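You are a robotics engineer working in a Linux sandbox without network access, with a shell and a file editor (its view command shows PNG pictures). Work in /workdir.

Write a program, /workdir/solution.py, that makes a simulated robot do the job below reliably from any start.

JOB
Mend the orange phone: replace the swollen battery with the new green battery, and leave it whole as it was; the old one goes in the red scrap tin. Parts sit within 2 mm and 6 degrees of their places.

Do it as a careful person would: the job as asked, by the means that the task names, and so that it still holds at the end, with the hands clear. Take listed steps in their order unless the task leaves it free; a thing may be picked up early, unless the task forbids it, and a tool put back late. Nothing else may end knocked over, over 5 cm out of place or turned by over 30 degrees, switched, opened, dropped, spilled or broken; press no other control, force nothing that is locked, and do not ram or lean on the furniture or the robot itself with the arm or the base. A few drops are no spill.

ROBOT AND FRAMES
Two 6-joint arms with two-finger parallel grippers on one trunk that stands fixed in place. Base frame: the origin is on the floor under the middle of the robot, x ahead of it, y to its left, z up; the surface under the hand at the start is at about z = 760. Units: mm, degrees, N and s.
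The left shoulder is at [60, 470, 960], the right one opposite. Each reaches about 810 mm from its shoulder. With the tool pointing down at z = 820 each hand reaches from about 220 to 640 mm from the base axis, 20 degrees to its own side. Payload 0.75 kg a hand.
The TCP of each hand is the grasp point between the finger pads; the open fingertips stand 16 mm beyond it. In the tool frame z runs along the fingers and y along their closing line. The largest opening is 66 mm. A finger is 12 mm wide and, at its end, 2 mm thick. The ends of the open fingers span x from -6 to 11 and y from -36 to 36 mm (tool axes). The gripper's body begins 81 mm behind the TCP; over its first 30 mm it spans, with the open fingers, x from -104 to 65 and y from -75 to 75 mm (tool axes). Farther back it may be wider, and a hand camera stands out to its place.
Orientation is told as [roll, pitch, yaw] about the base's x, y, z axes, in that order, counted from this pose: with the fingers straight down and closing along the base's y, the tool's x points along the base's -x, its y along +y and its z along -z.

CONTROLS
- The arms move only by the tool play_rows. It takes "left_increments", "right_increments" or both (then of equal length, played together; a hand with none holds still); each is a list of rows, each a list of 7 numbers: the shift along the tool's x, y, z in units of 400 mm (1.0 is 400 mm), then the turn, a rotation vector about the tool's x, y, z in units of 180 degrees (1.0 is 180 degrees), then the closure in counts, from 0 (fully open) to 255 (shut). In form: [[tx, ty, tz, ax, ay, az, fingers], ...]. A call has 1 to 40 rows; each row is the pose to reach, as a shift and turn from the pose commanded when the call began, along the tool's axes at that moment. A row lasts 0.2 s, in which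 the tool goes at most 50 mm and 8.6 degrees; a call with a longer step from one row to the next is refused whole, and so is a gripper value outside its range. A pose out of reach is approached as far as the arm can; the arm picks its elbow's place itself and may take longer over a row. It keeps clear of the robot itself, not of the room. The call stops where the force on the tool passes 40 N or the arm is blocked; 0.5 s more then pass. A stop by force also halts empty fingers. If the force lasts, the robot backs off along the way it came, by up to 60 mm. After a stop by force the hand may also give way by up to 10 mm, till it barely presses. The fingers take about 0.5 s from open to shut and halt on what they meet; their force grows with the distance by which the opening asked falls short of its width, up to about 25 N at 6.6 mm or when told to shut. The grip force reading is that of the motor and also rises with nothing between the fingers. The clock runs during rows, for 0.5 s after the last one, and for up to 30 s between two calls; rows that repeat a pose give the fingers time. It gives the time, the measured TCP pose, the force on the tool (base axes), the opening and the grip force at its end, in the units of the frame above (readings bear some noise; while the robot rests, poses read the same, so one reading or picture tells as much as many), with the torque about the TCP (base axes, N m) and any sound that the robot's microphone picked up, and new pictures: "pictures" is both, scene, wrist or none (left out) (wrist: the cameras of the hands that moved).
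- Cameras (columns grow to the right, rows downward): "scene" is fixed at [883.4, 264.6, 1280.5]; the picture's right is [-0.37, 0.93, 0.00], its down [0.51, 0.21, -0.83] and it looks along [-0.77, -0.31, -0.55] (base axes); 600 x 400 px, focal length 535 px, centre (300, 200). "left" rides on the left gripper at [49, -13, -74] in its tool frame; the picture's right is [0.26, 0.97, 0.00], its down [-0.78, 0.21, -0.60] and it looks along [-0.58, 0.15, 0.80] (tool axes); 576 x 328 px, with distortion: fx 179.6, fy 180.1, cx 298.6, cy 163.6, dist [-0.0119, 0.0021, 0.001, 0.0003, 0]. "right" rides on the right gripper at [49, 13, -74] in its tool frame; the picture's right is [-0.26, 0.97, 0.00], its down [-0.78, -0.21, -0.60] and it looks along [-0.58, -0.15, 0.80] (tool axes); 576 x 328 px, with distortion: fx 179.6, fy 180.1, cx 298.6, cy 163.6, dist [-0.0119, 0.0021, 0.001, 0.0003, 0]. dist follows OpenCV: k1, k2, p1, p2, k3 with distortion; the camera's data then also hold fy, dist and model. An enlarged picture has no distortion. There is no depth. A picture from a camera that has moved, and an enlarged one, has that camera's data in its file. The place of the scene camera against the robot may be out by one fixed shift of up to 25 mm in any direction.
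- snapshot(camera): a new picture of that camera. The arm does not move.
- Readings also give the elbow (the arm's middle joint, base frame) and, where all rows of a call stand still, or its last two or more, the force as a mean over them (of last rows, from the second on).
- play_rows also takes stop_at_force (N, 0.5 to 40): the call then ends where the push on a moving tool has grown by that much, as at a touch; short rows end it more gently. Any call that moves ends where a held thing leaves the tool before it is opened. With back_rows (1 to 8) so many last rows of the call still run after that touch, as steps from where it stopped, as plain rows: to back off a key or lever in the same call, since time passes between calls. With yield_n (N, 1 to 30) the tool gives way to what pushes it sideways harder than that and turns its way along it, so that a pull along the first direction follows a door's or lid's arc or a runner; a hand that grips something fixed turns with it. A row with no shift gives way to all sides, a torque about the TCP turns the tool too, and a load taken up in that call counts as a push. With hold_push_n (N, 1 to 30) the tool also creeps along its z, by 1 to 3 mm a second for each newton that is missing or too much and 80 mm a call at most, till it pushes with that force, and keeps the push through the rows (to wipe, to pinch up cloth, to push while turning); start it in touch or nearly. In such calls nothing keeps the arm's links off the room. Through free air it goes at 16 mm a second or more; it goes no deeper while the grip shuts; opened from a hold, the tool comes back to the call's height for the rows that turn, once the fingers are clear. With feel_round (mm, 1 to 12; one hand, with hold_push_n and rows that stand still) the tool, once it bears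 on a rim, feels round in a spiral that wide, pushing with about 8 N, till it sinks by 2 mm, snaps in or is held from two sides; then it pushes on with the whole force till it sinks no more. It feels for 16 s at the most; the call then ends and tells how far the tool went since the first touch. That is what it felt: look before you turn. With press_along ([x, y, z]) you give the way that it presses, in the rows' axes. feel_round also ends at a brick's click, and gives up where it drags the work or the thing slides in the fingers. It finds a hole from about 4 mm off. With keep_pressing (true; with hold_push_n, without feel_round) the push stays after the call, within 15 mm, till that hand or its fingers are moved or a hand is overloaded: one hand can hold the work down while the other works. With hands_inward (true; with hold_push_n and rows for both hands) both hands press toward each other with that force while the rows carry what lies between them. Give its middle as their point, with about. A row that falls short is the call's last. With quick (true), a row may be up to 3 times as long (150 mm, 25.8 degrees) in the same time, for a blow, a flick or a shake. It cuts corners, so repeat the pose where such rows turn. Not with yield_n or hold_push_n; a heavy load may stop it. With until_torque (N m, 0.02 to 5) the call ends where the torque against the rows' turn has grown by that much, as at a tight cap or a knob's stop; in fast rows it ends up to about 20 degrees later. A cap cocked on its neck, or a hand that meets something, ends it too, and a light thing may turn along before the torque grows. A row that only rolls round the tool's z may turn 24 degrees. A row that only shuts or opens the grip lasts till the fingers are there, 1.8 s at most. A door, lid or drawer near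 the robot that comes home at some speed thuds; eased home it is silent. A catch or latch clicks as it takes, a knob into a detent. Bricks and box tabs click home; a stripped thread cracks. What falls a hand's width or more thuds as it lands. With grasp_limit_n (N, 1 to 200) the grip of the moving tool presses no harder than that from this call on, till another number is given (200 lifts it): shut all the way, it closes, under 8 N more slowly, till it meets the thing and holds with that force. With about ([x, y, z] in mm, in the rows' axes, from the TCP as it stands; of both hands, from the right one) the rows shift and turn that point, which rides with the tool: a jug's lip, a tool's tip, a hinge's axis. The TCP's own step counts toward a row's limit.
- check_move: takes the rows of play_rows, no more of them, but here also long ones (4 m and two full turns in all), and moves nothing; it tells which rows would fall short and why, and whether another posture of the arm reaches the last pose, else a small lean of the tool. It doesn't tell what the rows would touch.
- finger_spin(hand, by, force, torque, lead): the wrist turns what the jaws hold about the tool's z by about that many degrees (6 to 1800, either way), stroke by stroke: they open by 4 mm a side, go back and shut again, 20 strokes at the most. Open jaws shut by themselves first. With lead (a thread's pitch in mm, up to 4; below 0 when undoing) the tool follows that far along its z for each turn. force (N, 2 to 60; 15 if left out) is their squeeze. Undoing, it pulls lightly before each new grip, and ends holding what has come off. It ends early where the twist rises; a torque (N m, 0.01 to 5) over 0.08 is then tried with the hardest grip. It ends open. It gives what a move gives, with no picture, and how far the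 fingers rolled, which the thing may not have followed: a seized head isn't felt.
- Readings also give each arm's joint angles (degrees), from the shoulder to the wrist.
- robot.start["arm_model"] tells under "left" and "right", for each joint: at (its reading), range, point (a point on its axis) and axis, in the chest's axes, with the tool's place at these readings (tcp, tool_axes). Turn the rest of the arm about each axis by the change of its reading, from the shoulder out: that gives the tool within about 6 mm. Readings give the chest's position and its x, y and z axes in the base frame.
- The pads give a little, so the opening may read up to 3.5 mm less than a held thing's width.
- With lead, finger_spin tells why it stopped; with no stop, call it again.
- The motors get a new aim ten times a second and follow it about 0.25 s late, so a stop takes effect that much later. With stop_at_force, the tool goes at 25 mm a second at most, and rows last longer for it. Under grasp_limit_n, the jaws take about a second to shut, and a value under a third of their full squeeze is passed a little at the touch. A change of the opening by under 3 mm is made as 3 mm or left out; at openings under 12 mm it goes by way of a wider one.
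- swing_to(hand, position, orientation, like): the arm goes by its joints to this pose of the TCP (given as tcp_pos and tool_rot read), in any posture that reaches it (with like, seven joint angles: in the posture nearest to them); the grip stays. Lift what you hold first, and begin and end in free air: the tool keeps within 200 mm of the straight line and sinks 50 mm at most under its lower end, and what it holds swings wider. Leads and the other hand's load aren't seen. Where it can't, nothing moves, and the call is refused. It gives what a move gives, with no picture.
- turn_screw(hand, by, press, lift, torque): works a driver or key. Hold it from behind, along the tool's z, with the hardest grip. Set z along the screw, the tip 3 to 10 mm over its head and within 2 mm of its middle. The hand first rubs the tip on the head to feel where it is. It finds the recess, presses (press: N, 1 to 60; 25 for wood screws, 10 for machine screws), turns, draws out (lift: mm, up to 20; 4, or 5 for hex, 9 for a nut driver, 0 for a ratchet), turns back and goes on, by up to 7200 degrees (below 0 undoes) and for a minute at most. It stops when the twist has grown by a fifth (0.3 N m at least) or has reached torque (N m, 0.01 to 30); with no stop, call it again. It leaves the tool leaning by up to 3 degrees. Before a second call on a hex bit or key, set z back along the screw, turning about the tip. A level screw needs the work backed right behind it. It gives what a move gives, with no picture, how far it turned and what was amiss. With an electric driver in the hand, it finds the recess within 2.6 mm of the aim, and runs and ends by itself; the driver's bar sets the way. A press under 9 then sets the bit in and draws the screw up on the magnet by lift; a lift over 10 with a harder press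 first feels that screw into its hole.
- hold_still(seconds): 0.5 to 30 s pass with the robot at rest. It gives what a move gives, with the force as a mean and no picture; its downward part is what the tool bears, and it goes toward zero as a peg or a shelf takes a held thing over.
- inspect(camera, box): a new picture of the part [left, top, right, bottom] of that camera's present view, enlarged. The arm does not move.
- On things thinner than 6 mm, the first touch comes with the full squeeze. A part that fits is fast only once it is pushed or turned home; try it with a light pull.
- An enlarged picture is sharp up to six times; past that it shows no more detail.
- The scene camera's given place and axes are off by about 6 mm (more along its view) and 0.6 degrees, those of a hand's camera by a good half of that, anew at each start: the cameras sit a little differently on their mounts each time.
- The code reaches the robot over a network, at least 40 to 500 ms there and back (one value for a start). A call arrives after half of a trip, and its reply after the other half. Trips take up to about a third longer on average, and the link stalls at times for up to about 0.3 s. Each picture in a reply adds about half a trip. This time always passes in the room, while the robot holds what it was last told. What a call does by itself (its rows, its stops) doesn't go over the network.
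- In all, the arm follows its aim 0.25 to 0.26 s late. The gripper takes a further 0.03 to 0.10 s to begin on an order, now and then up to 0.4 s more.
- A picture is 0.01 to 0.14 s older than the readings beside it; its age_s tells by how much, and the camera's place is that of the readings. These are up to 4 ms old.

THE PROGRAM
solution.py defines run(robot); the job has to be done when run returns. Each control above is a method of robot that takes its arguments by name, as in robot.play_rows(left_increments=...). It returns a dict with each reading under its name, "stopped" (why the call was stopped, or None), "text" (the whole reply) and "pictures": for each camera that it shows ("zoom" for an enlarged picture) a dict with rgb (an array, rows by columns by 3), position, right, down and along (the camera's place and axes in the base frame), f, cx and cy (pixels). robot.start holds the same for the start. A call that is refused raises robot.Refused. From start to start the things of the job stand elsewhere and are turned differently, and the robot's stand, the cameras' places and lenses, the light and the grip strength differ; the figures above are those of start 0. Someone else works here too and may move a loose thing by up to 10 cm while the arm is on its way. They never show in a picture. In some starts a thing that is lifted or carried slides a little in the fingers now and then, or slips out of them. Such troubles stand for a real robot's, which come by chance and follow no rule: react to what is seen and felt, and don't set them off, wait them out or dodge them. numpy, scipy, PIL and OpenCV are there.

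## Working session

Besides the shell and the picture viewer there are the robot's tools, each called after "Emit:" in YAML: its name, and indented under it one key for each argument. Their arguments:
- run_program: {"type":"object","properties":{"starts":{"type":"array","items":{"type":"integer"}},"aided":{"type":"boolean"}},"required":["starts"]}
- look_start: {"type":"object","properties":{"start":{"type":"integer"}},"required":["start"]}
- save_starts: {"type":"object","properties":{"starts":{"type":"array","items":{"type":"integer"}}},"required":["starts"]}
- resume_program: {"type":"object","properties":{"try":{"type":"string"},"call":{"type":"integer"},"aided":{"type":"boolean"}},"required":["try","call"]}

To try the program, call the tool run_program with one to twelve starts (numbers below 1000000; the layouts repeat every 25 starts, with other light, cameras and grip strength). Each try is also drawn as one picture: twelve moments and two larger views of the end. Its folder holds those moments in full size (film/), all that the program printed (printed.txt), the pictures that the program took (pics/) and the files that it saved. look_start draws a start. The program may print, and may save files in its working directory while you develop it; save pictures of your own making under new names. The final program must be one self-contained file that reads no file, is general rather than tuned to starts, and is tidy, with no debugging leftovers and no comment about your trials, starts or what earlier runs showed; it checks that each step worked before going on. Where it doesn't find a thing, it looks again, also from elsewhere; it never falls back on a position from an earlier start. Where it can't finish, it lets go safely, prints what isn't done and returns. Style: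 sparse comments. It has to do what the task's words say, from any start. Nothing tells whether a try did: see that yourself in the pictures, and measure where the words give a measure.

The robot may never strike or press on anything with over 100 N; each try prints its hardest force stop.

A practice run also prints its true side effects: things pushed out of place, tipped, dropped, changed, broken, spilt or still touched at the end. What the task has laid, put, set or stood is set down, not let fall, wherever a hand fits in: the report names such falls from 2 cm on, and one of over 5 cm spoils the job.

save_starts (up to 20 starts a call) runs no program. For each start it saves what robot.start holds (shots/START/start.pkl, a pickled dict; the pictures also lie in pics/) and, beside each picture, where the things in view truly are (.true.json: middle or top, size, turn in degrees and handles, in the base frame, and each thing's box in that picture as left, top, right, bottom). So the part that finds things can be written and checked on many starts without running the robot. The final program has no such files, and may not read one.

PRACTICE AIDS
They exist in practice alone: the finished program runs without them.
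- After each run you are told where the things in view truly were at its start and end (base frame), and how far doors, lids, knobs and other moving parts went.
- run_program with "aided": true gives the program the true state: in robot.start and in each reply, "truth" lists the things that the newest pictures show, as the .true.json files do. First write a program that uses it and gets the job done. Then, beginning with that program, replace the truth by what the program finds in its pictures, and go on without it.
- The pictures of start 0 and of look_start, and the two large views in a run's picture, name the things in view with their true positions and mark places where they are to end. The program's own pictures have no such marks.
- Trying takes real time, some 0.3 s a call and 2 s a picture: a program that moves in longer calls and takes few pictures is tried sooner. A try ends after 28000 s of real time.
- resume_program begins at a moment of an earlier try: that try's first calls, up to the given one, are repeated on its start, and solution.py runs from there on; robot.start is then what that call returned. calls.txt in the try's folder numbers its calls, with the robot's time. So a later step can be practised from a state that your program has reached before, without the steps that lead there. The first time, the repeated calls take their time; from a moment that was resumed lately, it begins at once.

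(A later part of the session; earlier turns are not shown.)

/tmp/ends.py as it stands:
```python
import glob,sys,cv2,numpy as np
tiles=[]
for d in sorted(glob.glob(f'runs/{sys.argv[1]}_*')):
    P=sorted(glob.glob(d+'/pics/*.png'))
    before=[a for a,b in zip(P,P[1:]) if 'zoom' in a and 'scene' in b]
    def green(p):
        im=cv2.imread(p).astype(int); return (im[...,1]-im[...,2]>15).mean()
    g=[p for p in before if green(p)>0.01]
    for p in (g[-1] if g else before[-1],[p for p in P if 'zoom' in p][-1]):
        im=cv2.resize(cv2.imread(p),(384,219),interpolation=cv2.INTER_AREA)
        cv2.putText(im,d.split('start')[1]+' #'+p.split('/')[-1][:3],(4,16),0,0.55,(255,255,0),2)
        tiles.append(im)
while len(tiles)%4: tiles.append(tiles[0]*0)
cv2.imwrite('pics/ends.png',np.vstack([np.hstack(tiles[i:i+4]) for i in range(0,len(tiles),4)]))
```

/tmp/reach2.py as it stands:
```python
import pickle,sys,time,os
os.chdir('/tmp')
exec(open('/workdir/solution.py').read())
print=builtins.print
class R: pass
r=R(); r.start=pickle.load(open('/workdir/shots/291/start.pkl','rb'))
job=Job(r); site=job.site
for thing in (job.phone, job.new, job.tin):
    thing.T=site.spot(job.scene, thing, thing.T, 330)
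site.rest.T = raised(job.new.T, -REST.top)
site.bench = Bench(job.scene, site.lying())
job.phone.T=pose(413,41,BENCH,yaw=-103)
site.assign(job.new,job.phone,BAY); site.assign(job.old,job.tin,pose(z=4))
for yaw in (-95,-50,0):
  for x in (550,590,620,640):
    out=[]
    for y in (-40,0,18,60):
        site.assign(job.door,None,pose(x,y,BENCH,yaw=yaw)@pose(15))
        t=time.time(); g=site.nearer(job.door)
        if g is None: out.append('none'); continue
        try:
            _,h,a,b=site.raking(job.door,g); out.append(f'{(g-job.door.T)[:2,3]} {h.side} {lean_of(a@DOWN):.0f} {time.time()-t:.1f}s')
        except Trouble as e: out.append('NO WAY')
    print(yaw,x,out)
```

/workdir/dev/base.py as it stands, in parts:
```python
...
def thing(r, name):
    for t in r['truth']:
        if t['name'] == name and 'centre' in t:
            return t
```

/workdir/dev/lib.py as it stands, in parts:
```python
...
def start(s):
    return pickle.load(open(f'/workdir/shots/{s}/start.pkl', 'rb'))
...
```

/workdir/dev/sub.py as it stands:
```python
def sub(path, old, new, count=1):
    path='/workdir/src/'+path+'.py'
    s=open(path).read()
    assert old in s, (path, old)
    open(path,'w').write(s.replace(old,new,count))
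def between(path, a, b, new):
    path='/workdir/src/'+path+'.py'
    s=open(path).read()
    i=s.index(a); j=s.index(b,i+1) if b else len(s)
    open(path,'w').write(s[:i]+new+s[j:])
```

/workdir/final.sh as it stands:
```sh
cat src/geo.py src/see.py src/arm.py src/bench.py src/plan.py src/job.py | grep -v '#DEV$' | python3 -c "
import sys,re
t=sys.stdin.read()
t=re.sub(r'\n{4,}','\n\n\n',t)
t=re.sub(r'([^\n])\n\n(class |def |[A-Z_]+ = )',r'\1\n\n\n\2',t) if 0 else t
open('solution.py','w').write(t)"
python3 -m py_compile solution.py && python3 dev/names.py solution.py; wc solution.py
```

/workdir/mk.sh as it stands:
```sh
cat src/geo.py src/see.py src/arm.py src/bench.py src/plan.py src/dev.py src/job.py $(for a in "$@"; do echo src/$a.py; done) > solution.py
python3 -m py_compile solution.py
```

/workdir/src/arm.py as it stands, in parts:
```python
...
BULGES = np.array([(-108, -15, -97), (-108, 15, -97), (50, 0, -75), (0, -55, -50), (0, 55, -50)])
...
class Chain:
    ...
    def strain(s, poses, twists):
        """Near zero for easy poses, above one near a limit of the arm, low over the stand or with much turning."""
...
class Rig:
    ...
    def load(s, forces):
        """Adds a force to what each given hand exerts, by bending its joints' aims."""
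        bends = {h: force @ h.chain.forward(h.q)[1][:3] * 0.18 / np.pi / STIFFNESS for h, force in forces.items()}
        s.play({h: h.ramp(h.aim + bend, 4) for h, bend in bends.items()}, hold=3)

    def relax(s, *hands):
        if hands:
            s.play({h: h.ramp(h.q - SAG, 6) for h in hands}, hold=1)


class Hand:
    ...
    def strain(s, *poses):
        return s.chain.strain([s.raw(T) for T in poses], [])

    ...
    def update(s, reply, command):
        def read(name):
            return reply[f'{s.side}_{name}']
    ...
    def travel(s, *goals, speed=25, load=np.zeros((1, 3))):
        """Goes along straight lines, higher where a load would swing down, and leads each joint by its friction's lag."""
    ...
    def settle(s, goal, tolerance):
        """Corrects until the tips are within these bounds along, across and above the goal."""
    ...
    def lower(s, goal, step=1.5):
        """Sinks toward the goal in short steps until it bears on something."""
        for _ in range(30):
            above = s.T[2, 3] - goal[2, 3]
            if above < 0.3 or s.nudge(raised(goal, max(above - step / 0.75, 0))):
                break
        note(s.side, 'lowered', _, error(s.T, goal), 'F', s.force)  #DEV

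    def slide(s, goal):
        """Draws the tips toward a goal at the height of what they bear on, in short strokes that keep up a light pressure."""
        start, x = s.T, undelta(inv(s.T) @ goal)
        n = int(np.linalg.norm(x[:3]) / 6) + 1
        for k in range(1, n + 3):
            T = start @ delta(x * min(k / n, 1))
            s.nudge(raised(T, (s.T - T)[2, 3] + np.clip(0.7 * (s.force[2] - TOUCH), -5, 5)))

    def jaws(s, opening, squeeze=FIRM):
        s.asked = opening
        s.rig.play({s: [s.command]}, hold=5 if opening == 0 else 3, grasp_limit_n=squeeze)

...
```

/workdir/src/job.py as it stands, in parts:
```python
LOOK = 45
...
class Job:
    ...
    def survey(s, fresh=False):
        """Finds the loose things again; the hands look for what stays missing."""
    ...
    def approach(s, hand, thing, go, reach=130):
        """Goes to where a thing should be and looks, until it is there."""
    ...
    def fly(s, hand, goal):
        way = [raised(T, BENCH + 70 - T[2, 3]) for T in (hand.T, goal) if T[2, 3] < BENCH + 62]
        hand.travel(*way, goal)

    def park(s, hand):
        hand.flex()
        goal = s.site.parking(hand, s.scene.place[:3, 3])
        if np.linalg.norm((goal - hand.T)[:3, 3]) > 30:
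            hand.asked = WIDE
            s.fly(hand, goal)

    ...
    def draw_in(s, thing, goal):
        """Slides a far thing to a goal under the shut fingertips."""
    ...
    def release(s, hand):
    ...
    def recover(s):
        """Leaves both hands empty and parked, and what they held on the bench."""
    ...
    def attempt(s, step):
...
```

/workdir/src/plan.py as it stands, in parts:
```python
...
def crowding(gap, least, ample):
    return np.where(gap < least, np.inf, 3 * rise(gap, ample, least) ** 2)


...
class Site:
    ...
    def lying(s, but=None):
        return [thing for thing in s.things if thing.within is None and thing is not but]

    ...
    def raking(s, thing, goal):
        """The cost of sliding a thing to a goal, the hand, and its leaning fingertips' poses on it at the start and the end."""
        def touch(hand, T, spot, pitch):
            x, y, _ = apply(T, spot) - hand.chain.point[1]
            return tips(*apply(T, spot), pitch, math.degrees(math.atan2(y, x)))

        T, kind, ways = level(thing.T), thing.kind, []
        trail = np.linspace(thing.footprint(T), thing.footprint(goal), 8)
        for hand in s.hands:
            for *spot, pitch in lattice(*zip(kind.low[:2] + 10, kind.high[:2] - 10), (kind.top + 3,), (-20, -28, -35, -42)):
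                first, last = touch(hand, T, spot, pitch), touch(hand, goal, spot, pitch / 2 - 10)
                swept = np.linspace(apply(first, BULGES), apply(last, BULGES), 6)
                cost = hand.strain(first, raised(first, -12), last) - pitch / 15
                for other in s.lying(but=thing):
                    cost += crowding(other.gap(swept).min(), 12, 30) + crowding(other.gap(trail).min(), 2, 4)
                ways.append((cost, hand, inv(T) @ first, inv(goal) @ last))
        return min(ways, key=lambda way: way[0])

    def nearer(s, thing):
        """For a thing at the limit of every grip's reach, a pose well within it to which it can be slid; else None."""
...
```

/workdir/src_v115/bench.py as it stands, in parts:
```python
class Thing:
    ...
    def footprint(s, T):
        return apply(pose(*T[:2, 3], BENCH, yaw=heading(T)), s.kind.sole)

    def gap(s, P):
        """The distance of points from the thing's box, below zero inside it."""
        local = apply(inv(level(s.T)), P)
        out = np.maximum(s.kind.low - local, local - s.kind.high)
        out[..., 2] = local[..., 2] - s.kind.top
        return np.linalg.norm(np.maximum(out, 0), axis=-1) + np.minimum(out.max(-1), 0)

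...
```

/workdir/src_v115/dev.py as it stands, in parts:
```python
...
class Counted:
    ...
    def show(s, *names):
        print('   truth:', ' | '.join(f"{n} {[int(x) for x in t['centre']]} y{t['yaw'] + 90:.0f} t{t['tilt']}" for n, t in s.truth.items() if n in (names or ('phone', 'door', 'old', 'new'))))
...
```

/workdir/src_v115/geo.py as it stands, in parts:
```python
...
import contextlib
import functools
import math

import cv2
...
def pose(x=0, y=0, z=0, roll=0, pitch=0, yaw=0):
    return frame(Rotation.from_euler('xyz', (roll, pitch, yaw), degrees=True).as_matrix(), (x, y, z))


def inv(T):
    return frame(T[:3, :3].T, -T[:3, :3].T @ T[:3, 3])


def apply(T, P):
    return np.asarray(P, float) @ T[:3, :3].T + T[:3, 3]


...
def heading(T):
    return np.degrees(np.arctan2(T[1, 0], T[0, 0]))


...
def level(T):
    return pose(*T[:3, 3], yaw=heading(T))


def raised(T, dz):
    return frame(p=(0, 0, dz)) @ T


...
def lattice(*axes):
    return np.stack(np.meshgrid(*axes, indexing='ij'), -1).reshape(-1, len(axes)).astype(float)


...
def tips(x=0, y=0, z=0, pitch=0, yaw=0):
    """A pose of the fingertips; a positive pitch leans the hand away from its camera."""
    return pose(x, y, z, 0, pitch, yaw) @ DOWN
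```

```bash
cd /workdir && python3 - <<'E'
exec(open('/workdir/dev/sub.py').read())
sub('arm','''-5, 5)))

    def jaws''','''-5, 5)))
            if s.T[2, 3] < start[2, 3] - 3:
                break

    def jaws''')
between('plan',"        T, kind, ways = level","        return min(ways",'''        T, kind, ways = level(thing.T), thing.kind, []
        trail = np.linspace(thing.footprint(T), thing.footprint(goal), 8)
        spots = lattice(*np.linspace(kind.low[:2] + 10, kind.high[:2] - 10, 3).T, (kind.top + 3,))
        for hand, spot, pitch in itertools.product(s.hands, spots, (-20, -28, -35, -42)):
            first, last = touch(hand, T, spot, pitch), touch(hand, goal, spot, pitch / 2 - 10)
            cost = hand.strain(first, raised(first, -12), last) + np.linalg.norm(spot - spots.mean(0)) / 30 - pitch / 15
            swept = np.linspace(apply(first, BULGES), apply(last, BULGES), 6)
            for other in s.lying(but=thing) if cost < np.inf else ():
                cost += crowding(other.gap(swept).min(), 12, 30) + crowding(other.gap(trail).min(), 2, 4)
            ways.append((cost, hand, inv(T) @ first, inv(goal) @ last))
''')
sub('geo','import functools\n','import functools\nimport itertools\n')
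E
cat > src/x26.py <<'E'


def push_out(job, x, y, side):
    hand, door = job.hands[side], job.door
    spot = np.array([-28.0 if side == 0 else -2.0, -6, 5])
    def touch(T, pitch):
        a, b, _ = apply(T, spot) - hand.chain.point[1]
        return tips(*apply(T, spot), pitch, math.degrees(math.atan2(b, a)))
    job.approach(hand, door, lambda: job.fly(hand, raised(touch(level(door.T), -30), LOOK)))
    T = level(door.T)
    goal = pose(x, y, T[2, 3], yaw=heading(T)) @ pose(15)
    hand.jaws(0)
    hand.travel(raised(touch(T, -30), 16), speed=10)
    hand.settle(raised(touch(T, -30), 10), (2, 2, 3))
    hand.lower(raised(touch(T, -30), -12), 2.5)
    with contextlib.suppress(Trouble):
        hand.slide(touch(goal, -43))
    job.release(hand)
    job.park(hand)
    job.survey(fresh=True)
    job.robot.show('door')


def run(robot):
    robot, job = load(robot, '117_start291', 'steprefitdoor')
    now = robot.hold_still(seconds=0.5)
    for h in job.hands:
        h.update(now, None)
    job.rig.relax(*job.hands)
    for x, y in ((625, 70), (625, 0), (570, -45)):
        push_out(job, x, y, 0)
        for _ in range(3):
            goal = job.site.nearer(job.door)
            if goal is None:
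                break
            try:
                job.draw_in(job.door, goal)
            except Trouble as e:
                print('Trouble:', e)
                job.recover()
            job.survey()
            robot.show('door')
    if job.attempt(job.close_phone):
        print('Done.')
E
sh mk.sh; python3 /tmp/reach2.py; sh mk.sh x26
```

```text
-95 550 ['none', '[-40.  50.] left 35 1.2s', '[-40.  40.] left 35 1.2s', '[-40.   0.] left 20 1.3s']
-95 590 ['[-80.  90.] right 28 1.0s', '[-80.  50.] left 42 1.1s', '[-80.  40.] left 42 1.0s', '[-80.   0.] left 35 1.2s']
-95 620 ['[-110.   90.] right 35 1.0s', '[-110.   50.] left 42 0.9s', '[-110.   40.] left 42 0.9s', '[-110.    0.] left 35 0.9s']
-95 640 ['[-130.   90.] right 35 0.9s', '[-130.   50.] left 42 0.7s', '[-130.   40.] left 42 0.7s', '[-130.    0.] left 42 0.6s']
-50 550 ['[-30.  70.] right 28 0.6s', '[-20.  50.] left 35 1.0s', '[-20.  30.] left 35 1.2s', 'none']
-50 590 ['[-60.  80.] right 35 0.9s', '[-50.  50.] left 35 1.2s', 'none', 'none']
-50 620 ['[-90.  80.] right 35 0.8s', '[-80.  50.] left 42 1.3s', '[-60.  40.] left 35 1.3s', 'none']
-50 640 ['[-110.   80.] right 42 0.8s', '[-90.  50.] left 42 1.1s', '[-80.  40.] left 42 1.2s', '[-80.   0.] left 42 1.6s']
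0 550 ['none', '[-20.  70.] left 35 1.3s', '[-20.  50.] left 35 1.3s', 'none']
0 590 ['[-70.  80.] right 28 0.9s', '[-60.  70.] left 35 1.5s', '[-60.  50.] left 42 1.5s', 'none']
0 620 ['[-20. -90.] right 42 1.2s', '[-90.  70.] left 42 1.5s', '[-90.  50.] left 35 1.4s', '[-90.  10.] left 35 1.7s']
0 640 ['[-40. -90.] right 35 1.2s', '[-110.   70.] left 42 1.3s', '[-110.   50.] left 42 1.3s', '[-110.   10.] left 35 1.5s']
```

Emit:
resume_program:
  try: "117_start291"
  call: 269
  aided: true

```text
start 291: the program ran to its end; ended at 713 s after 256 calls; force stops 0; side effects: none; picture: runs/120_start291/film.png
truly, at the start (base frame, mm): orange phone middle [467.0, 67.0, 767.0], turned -94.0 degrees; new green battery middle [444.0, -80.0, 779.0], turned -80.0 degrees; orange battery door middle [452.0, 68.0, 772.0], turned -94.0 degrees; red scrap tin top [519.0, 204.0, 764.0], turned 116.0 degrees; battery rest middle [444.0, -80.0, 768.0], turned -80.0 degrees; red scrap tin middle [519.0, 204.0, 771.0], turned 116.0 degrees; scrap circuit board middle [707.0, 267.0, 765.0], turned -87.0 degrees; scrap tray middle [710.0, 210.0, 775.0], turned -87.0 degrees; scrap circuit board middle [710.0, 211.0, 765.0], turned -87.0 degrees; scrap circuit board middle [713.0, 155.0, 765.0], turned -87.0 degrees; flat screwdriver middle [712.0, -74.0, 765.0], turned 4.0 degrees; star screwdriver middle [712.0, -102.0, 765.0], turned 1.0 degrees; cross-head screwdriver middle [712.0, -130.0, 765.0], turned -2.0 degrees; plastic pry tool middle [710.0, -35.0, 762.0], turned 2.0 degrees; cleaning brush middle [720.0, -195.0, 768.0], turned 0.0 degrees
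truly, at the end (base frame, mm): orange phone middle [425.0, 48.0, 767.0], turned 170.0 degrees; new green battery middle [427.0, 58.0, 769.0], turned 170.0 degrees; orange battery door middle [428.0, 63.0, 772.0], turned 169.0 degrees; swollen battery middle [522.0, 204.0, 767.0], turned 176.0 degrees; red scrap tin top [520.0, 204.0, 764.0], turned 116.0 degrees; battery rest middle [444.0, -80.0, 768.0], turned -80.0 degrees; red scrap tin middle [520.0, 204.0, 771.0], turned 116.0 degrees; scrap circuit board middle [707.0, 267.0, 765.0], turned -87.0 degrees; scrap tray middle [710.0, 210.0, 775.0], turned -87.0 degrees; scrap circuit board middle [710.0, 211.0, 765.0], turned -87.0 degrees; scrap circuit board middle [713.0, 155.0, 765.0], turned -87.0 degrees
truly, parts that move: kitchen scale tare button slides from 0 (shut) to 2 (open) mm: -0 at the start, -0 to -0 on the way, -0 at the end
Trouble: the door did not slide along
Done.
```

```bash
cd /workdir && d=$(ls -d runs/*_start291 | tail -1); echo $d; grep -E "truth|drawn|lowered|Trouble|fetch|Done|heard" $d/log.txt | cut -c1-200
```

```text
runs/120_start291
   left lowered 4 [ 3.4 -1.3 16.7 -0.6 -0.6 -0. ] F [ 1.2 -0.4 7.1]
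   truth: door [625, 69, 762] y-67 t0
   left lowered 2 [ 1.7 -0.1 14.2 -0.5 -0.3 0. ] F [-0.3 0.3 7.6]
   drawn in [551.4 53.9 760. 0. 0. -65.3] [-46. -14. 8. 0. -28. 30.1] [-46.3 -13.9 8.6 -0.2 -24. 26. ] [0.4 1.3 5.8]
   truth: door [550, 68, 762] y-69 t0
   left lowered 3 [ 0.7 -0.9 14.3 -0.2 -0.3 -0.1] F [-3.7 3.3 6.4]
   truth: door [628, 3, 762] y-69 t0
   left lowered 4 [ 1.2 -1.3 11.6 -0.3 -0.2 0.1] F [-1.4 1.7 6.4]
   drawn in [542. 47.6 760. 0. 0. -68.5] [-46. -14. 8. 0. -42. 29.2] [-22.1 1.7 5.5 -0.1 -33.9 28.6] [ 3.4 -2.9 0.4]
Trouble: the door did not slide along
   truth: door [573, 40, 762] y-72 t0
   left lowered 3 [ 1.5 -1.5 17. -0.3 -0.5 0. ] F [-1.6 1.1 7.2]
   truth: door [574, -36, 762] y-76 t0
   right lowered 5 [ 1.5 1.5 12.5 0.3 -0.5 0.1] F [ 0.1 -0.4 7.3]
   drawn in [528.5 6.1 760. 0. 0. -74.4] [-15.1 0. 8. -0. -35. 114.3] [-17.7 0.1 5.6 -0. -27.8 121.1] [6.1 5.2 3.6]
   truth: door [534, 17, 762] y-70 t0
   fetch door left [ -8. 0. 3.2 0. 30. 180. ] 0.98
   left lowered 8 [ 0.4 -1.2 4.8 -0.4 -0. 0.3] F [ 3.6 -1.7 6.6]
#520 t702.4 left at [424.4  55.4 771.4] lag [ 20.9 -14.6  39. ] F [ 2.7 -2.5 17.1] q [38.8 43.5 83.8 38.  43.5 94.3] aim [ 0.3  2.8  2.1 -0.4  0.1 -0.4] open 47.0 ['heard: snap']
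Done.
```

```bash
cd /workdir && sh final.sh && cp solution.py final_g.py && cp -r src src_v121 && diff final_f.py solution.py; grep -n -E "#DEV|note\(|truth|imwrite|pickle" solution.py; python3 /tmp/ends.py 115
```

```text
undefined []
unused ['_', '__init__', 'run']
attrs never read []
attrs unknown []
 1704 10102 77786 solution.py
7a8
> import itertools
676a678,687
>     def slide(s, goal):
>         """Draws the tips toward a goal at the height of what they bear on, in short strokes that keep up a light pressure."""
>         start, x = s.T, undelta(inv(s.T) @ goal)
>         n = int(np.linalg.norm(x[:3]) / 6) + 1
>         for k in range(1, n + 3):
>             T = start @ delta(x * min(k / n, 1))
>             s.nudge(raised(T, (s.T - T)[2, 3] + np.clip(0.7 * (s.force[2] - TOUCH), -5, 5)))
>             if s.T[2, 3] < start[2, 3] - 3:
>                 break
> 
991a1003,1033
>     def raking(s, thing, goal):
>         """The cost of sliding a thing to a goal, the hand, and its leaning fingertips' poses on it at the start and the end."""
>         def touch(hand, T, spot, pitch):
>             x, y, _ = apply(T, spot) - hand.chain.point[1]
>             return tips(*apply(T, spot), pitch, math.degrees(math.atan2(y, x)))
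> 
>         T, kind, ways = level(thing.T), thing.kind, []
>         trail = np.linspace(thing.footprint(T), thing.footprint(goal), 8)
>         spots = lattice(*np.linspace(kind.low[:2] + 10, kind.high[:2] - 10, 3).T, (kind.top + 3,))
>         for hand, spot, pitch in itertools.product(s.hands, spots, (-20, -28, -35, -42)):
>             first, last = touch(hand, T, spot, pitch), touch(hand, goal, spot, pitch / 2 - 10)
>             cost = hand.strain(first, raised(first, -12), last) + np.linalg.norm(spot - spots.mean(0)) / 30 - pitch / 15
>             swept = np.linspace(apply(first, BULGES), apply(last, BULGES), 6)
>             for other in s.lying(but=thing) if cost < np.inf else ():
>                 cost += crowding(other.gap(swept).min(), 12, 30) + crowding(other.gap(trail).min(), 2, 4)
>             ways.append((cost, hand, inv(T) @ first, inv(goal) @ last))
>         return min(ways, key=lambda way: way[0])
> 
>     def nearer(s, thing):
>         """For a thing at the limit of every grip's reach, a pose well within it to which it can be slid; else None."""
>         def reach(A, spare):
>             A = frame(p=(spare, 0, 0)) @ A
>             return s.route(thing, A, [A])[0]
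> 
>         T = level(thing.T)
>         if thing.within or reach(T, 15) < np.inf:
>             return None
>         places = [(cost + reach(P, 25), P) for cost, P in s.places(thing, [heading(T)], T[:2, 3] - (80, 0), (60, 100))]
>         options = [(cost + s.raking(thing, P)[0] + np.linalg.norm((P - T)[:2, 3]) / 60, P) for cost, P in places if cost < np.inf]
>         return min([(np.inf, None)] + options, key=lambda option: option[0])[1]
> 
1247a1290,1307
>     def draw_in(s, thing, goal):
>         """Slides a far thing to a goal under the shut fingertips."""
>         _, hand, first, last = s.site.raking(thing, goal)
>         s.approach(hand, thing, lambda: s.fly(hand, raised(level(thing.T) @ first, LOOK)))
>         start = level(thing.T) @ first
>         hand.jaws(0)
>         hand.travel(raised(start, 16), speed=10)
>         hand.settle(raised(start, 10), (2, 2, 3))
>         hand.lower(raised(start, -12), 2.5)
>         hand.slide(goal @ last)
>         thing.T = goal
>         s.release(hand)
>         hand.jaws(WIDE)
>         s.look(hand, thing, 130)
>         s.park(hand)
>         if moved(thing.T, goal, 30, 30):
>             raise Trouble(f'the {thing.name} did not slide along')
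> 
1317a1378,1380
>         nearer = s.site.nearer(thing)
>         if nearer is not None:
>             s.draw_in(thing, nearer)
```

View /workdir/pics/ends.png

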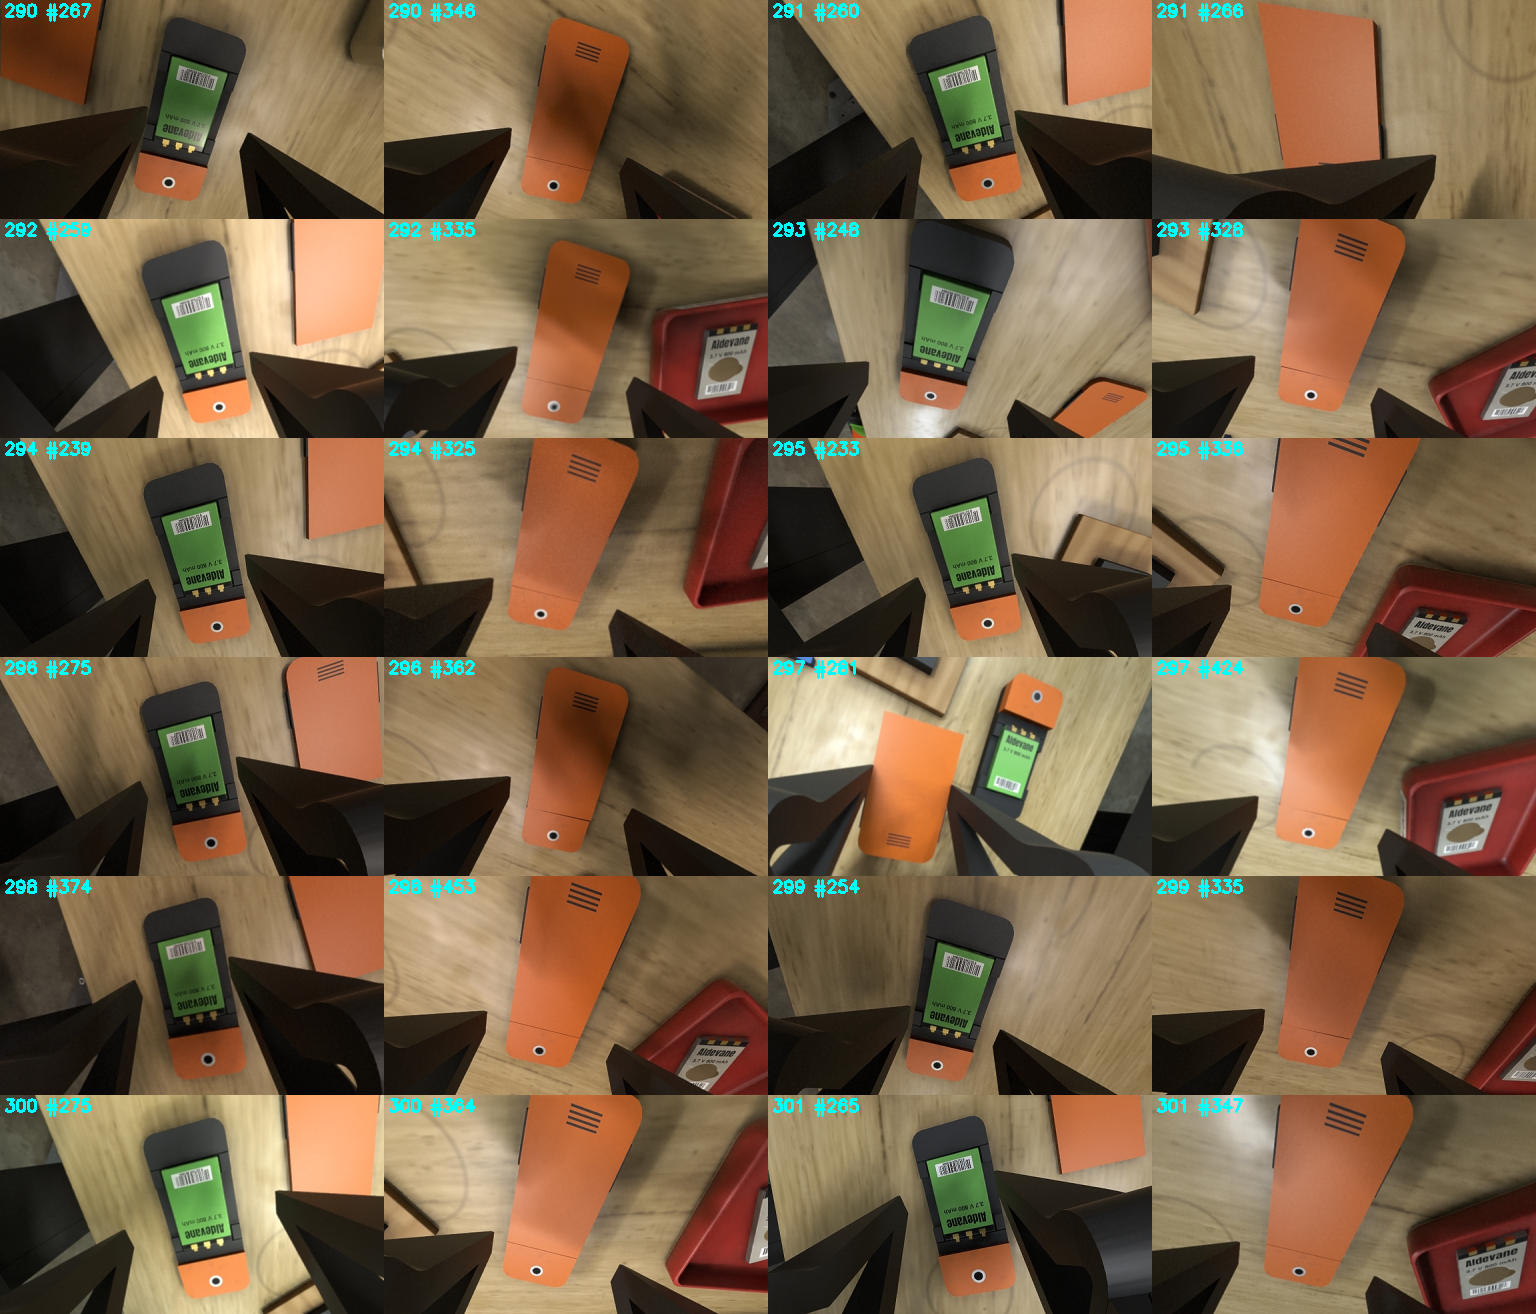

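```bash
cd /workdir && ls runs/115_start298/pics | grep png | head -70 | tr '\n' ' '; python3 - <<'E'
import cv2,numpy as np,glob
P=[p for p in sorted(glob.glob('runs/115_start298/pics/*.png')) if 75<int(p.split('/')[-1][:3])][:16]
T=[]
for p in P:
    im=cv2.resize(cv2.imread(p),(384,219),interpolation=cv2.INTER_AREA)
    cv2.putText(im,p.split('/')[-1][:-4],(4,16),0,0.55,(255,255,0),2);T.append(im)
cv2.imwrite('pics/chk298.png',np.vstack([np.hstack(T[i:i+4]) for i in range(0,16,4)]))
E
```

```text
000_left.png 000_right.png 000_scene.png 005_zoom.png 009_zoom.png 012_scene.png 014_left.png 015_zoom.png 018_scene.png 019_scene.png 020_scene.png 023_left.png 024_zoom.png 026_zoom.png 036_zoom.png 038_zoom.png 043_zoom.png 056_left.png 057_zoom.png 063_right.png 064_zoom.png 066_zoom.png 070_zoom.png 072_zoom.png 078_left.png 079_zoom.png 081_zoom.png 086_zoom.png 088_zoom.png 106_scene.png 108_right.png 109_zoom.png 112_zoom.png 117_zoom.png 119_zoom.png 126_left.png 127_zoom.png 129_zoom.png 137_zoom.png 139_zoom.png 151_scene.png 153_right.png 154_zoom.png 157_zoom.png 169_zoom.png 178_zoom.png 180_zoom.png 185_left.png 186_zoom.png 188_zoom.png 194_zoom.png 196_zoom.png 213_zoom.png 228_left.png 229_zoom.png 231_scene.png 232_scene.png 234_right.png 235_zoom.png 238_zoom.png 241_zoom.png 244_zoom.png 247_zoom.png 252_left.png 253_zoom.png 255_zoom.png 263_zoom.png 265_zoom.png 276_left.png 277_zoom.png 
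```

View /workdir/pics/chk298.png

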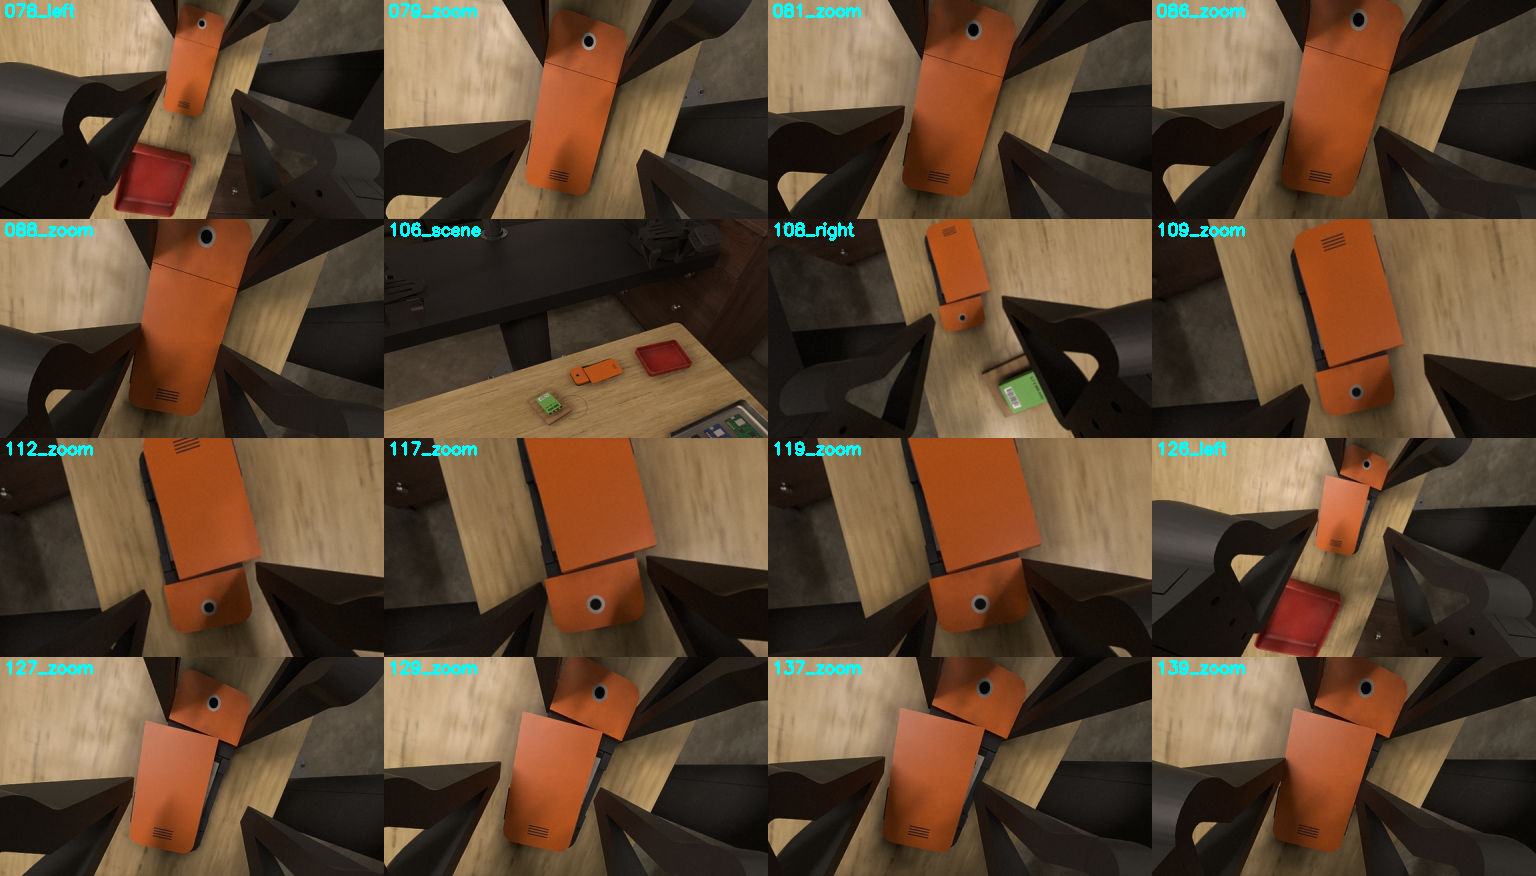

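```bash
cd /workdir && cmp solution.py final_g.py && echo same && wc solution.py && python3 -c "import ast;ast.parse(open('solution.py').read())" && grep -n "open(\|truth\|imwrite\|pickle" solution.py | head; cat /tmp/ends.py
```

```text
same
 1704 10102 77786 solution.py
import glob,sys,cv2,numpy as np
tiles=[]
for d in sorted(glob.glob(f'runs/{sys.argv[1]}_*')):
    P=sorted(glob.glob(d+'/pics/*.png'))
    before=[a for a,b in zip(P,P[1:]) if 'zoom' in a and 'scene' in b]
    def green(p):
        im=cv2.imread(p).astype(int); return (im[...,1]-im[...,2]>15).mean()
    g=[p for p in before if green(p)>0.01]
    for p in (g[-1] if g else before[-1],[p for p in P if 'zoom' in p][-1]):
        im=cv2.resize(cv2.imread(p),(384,219),interpolation=cv2.INTER_AREA)
        cv2.putText(im,d.split('start')[1]+' #'+p.split('/')[-1][:3],(4,16),0,0.55,(255,255,0),2)
        tiles.append(im)
while len(tiles)%4: tiles.append(tiles[0]*0)
cv2.imwrite('pics/ends.png',np.vstack([np.hstack(tiles[i:i+4]) for i in range(0,len(tiles),4)]))
```

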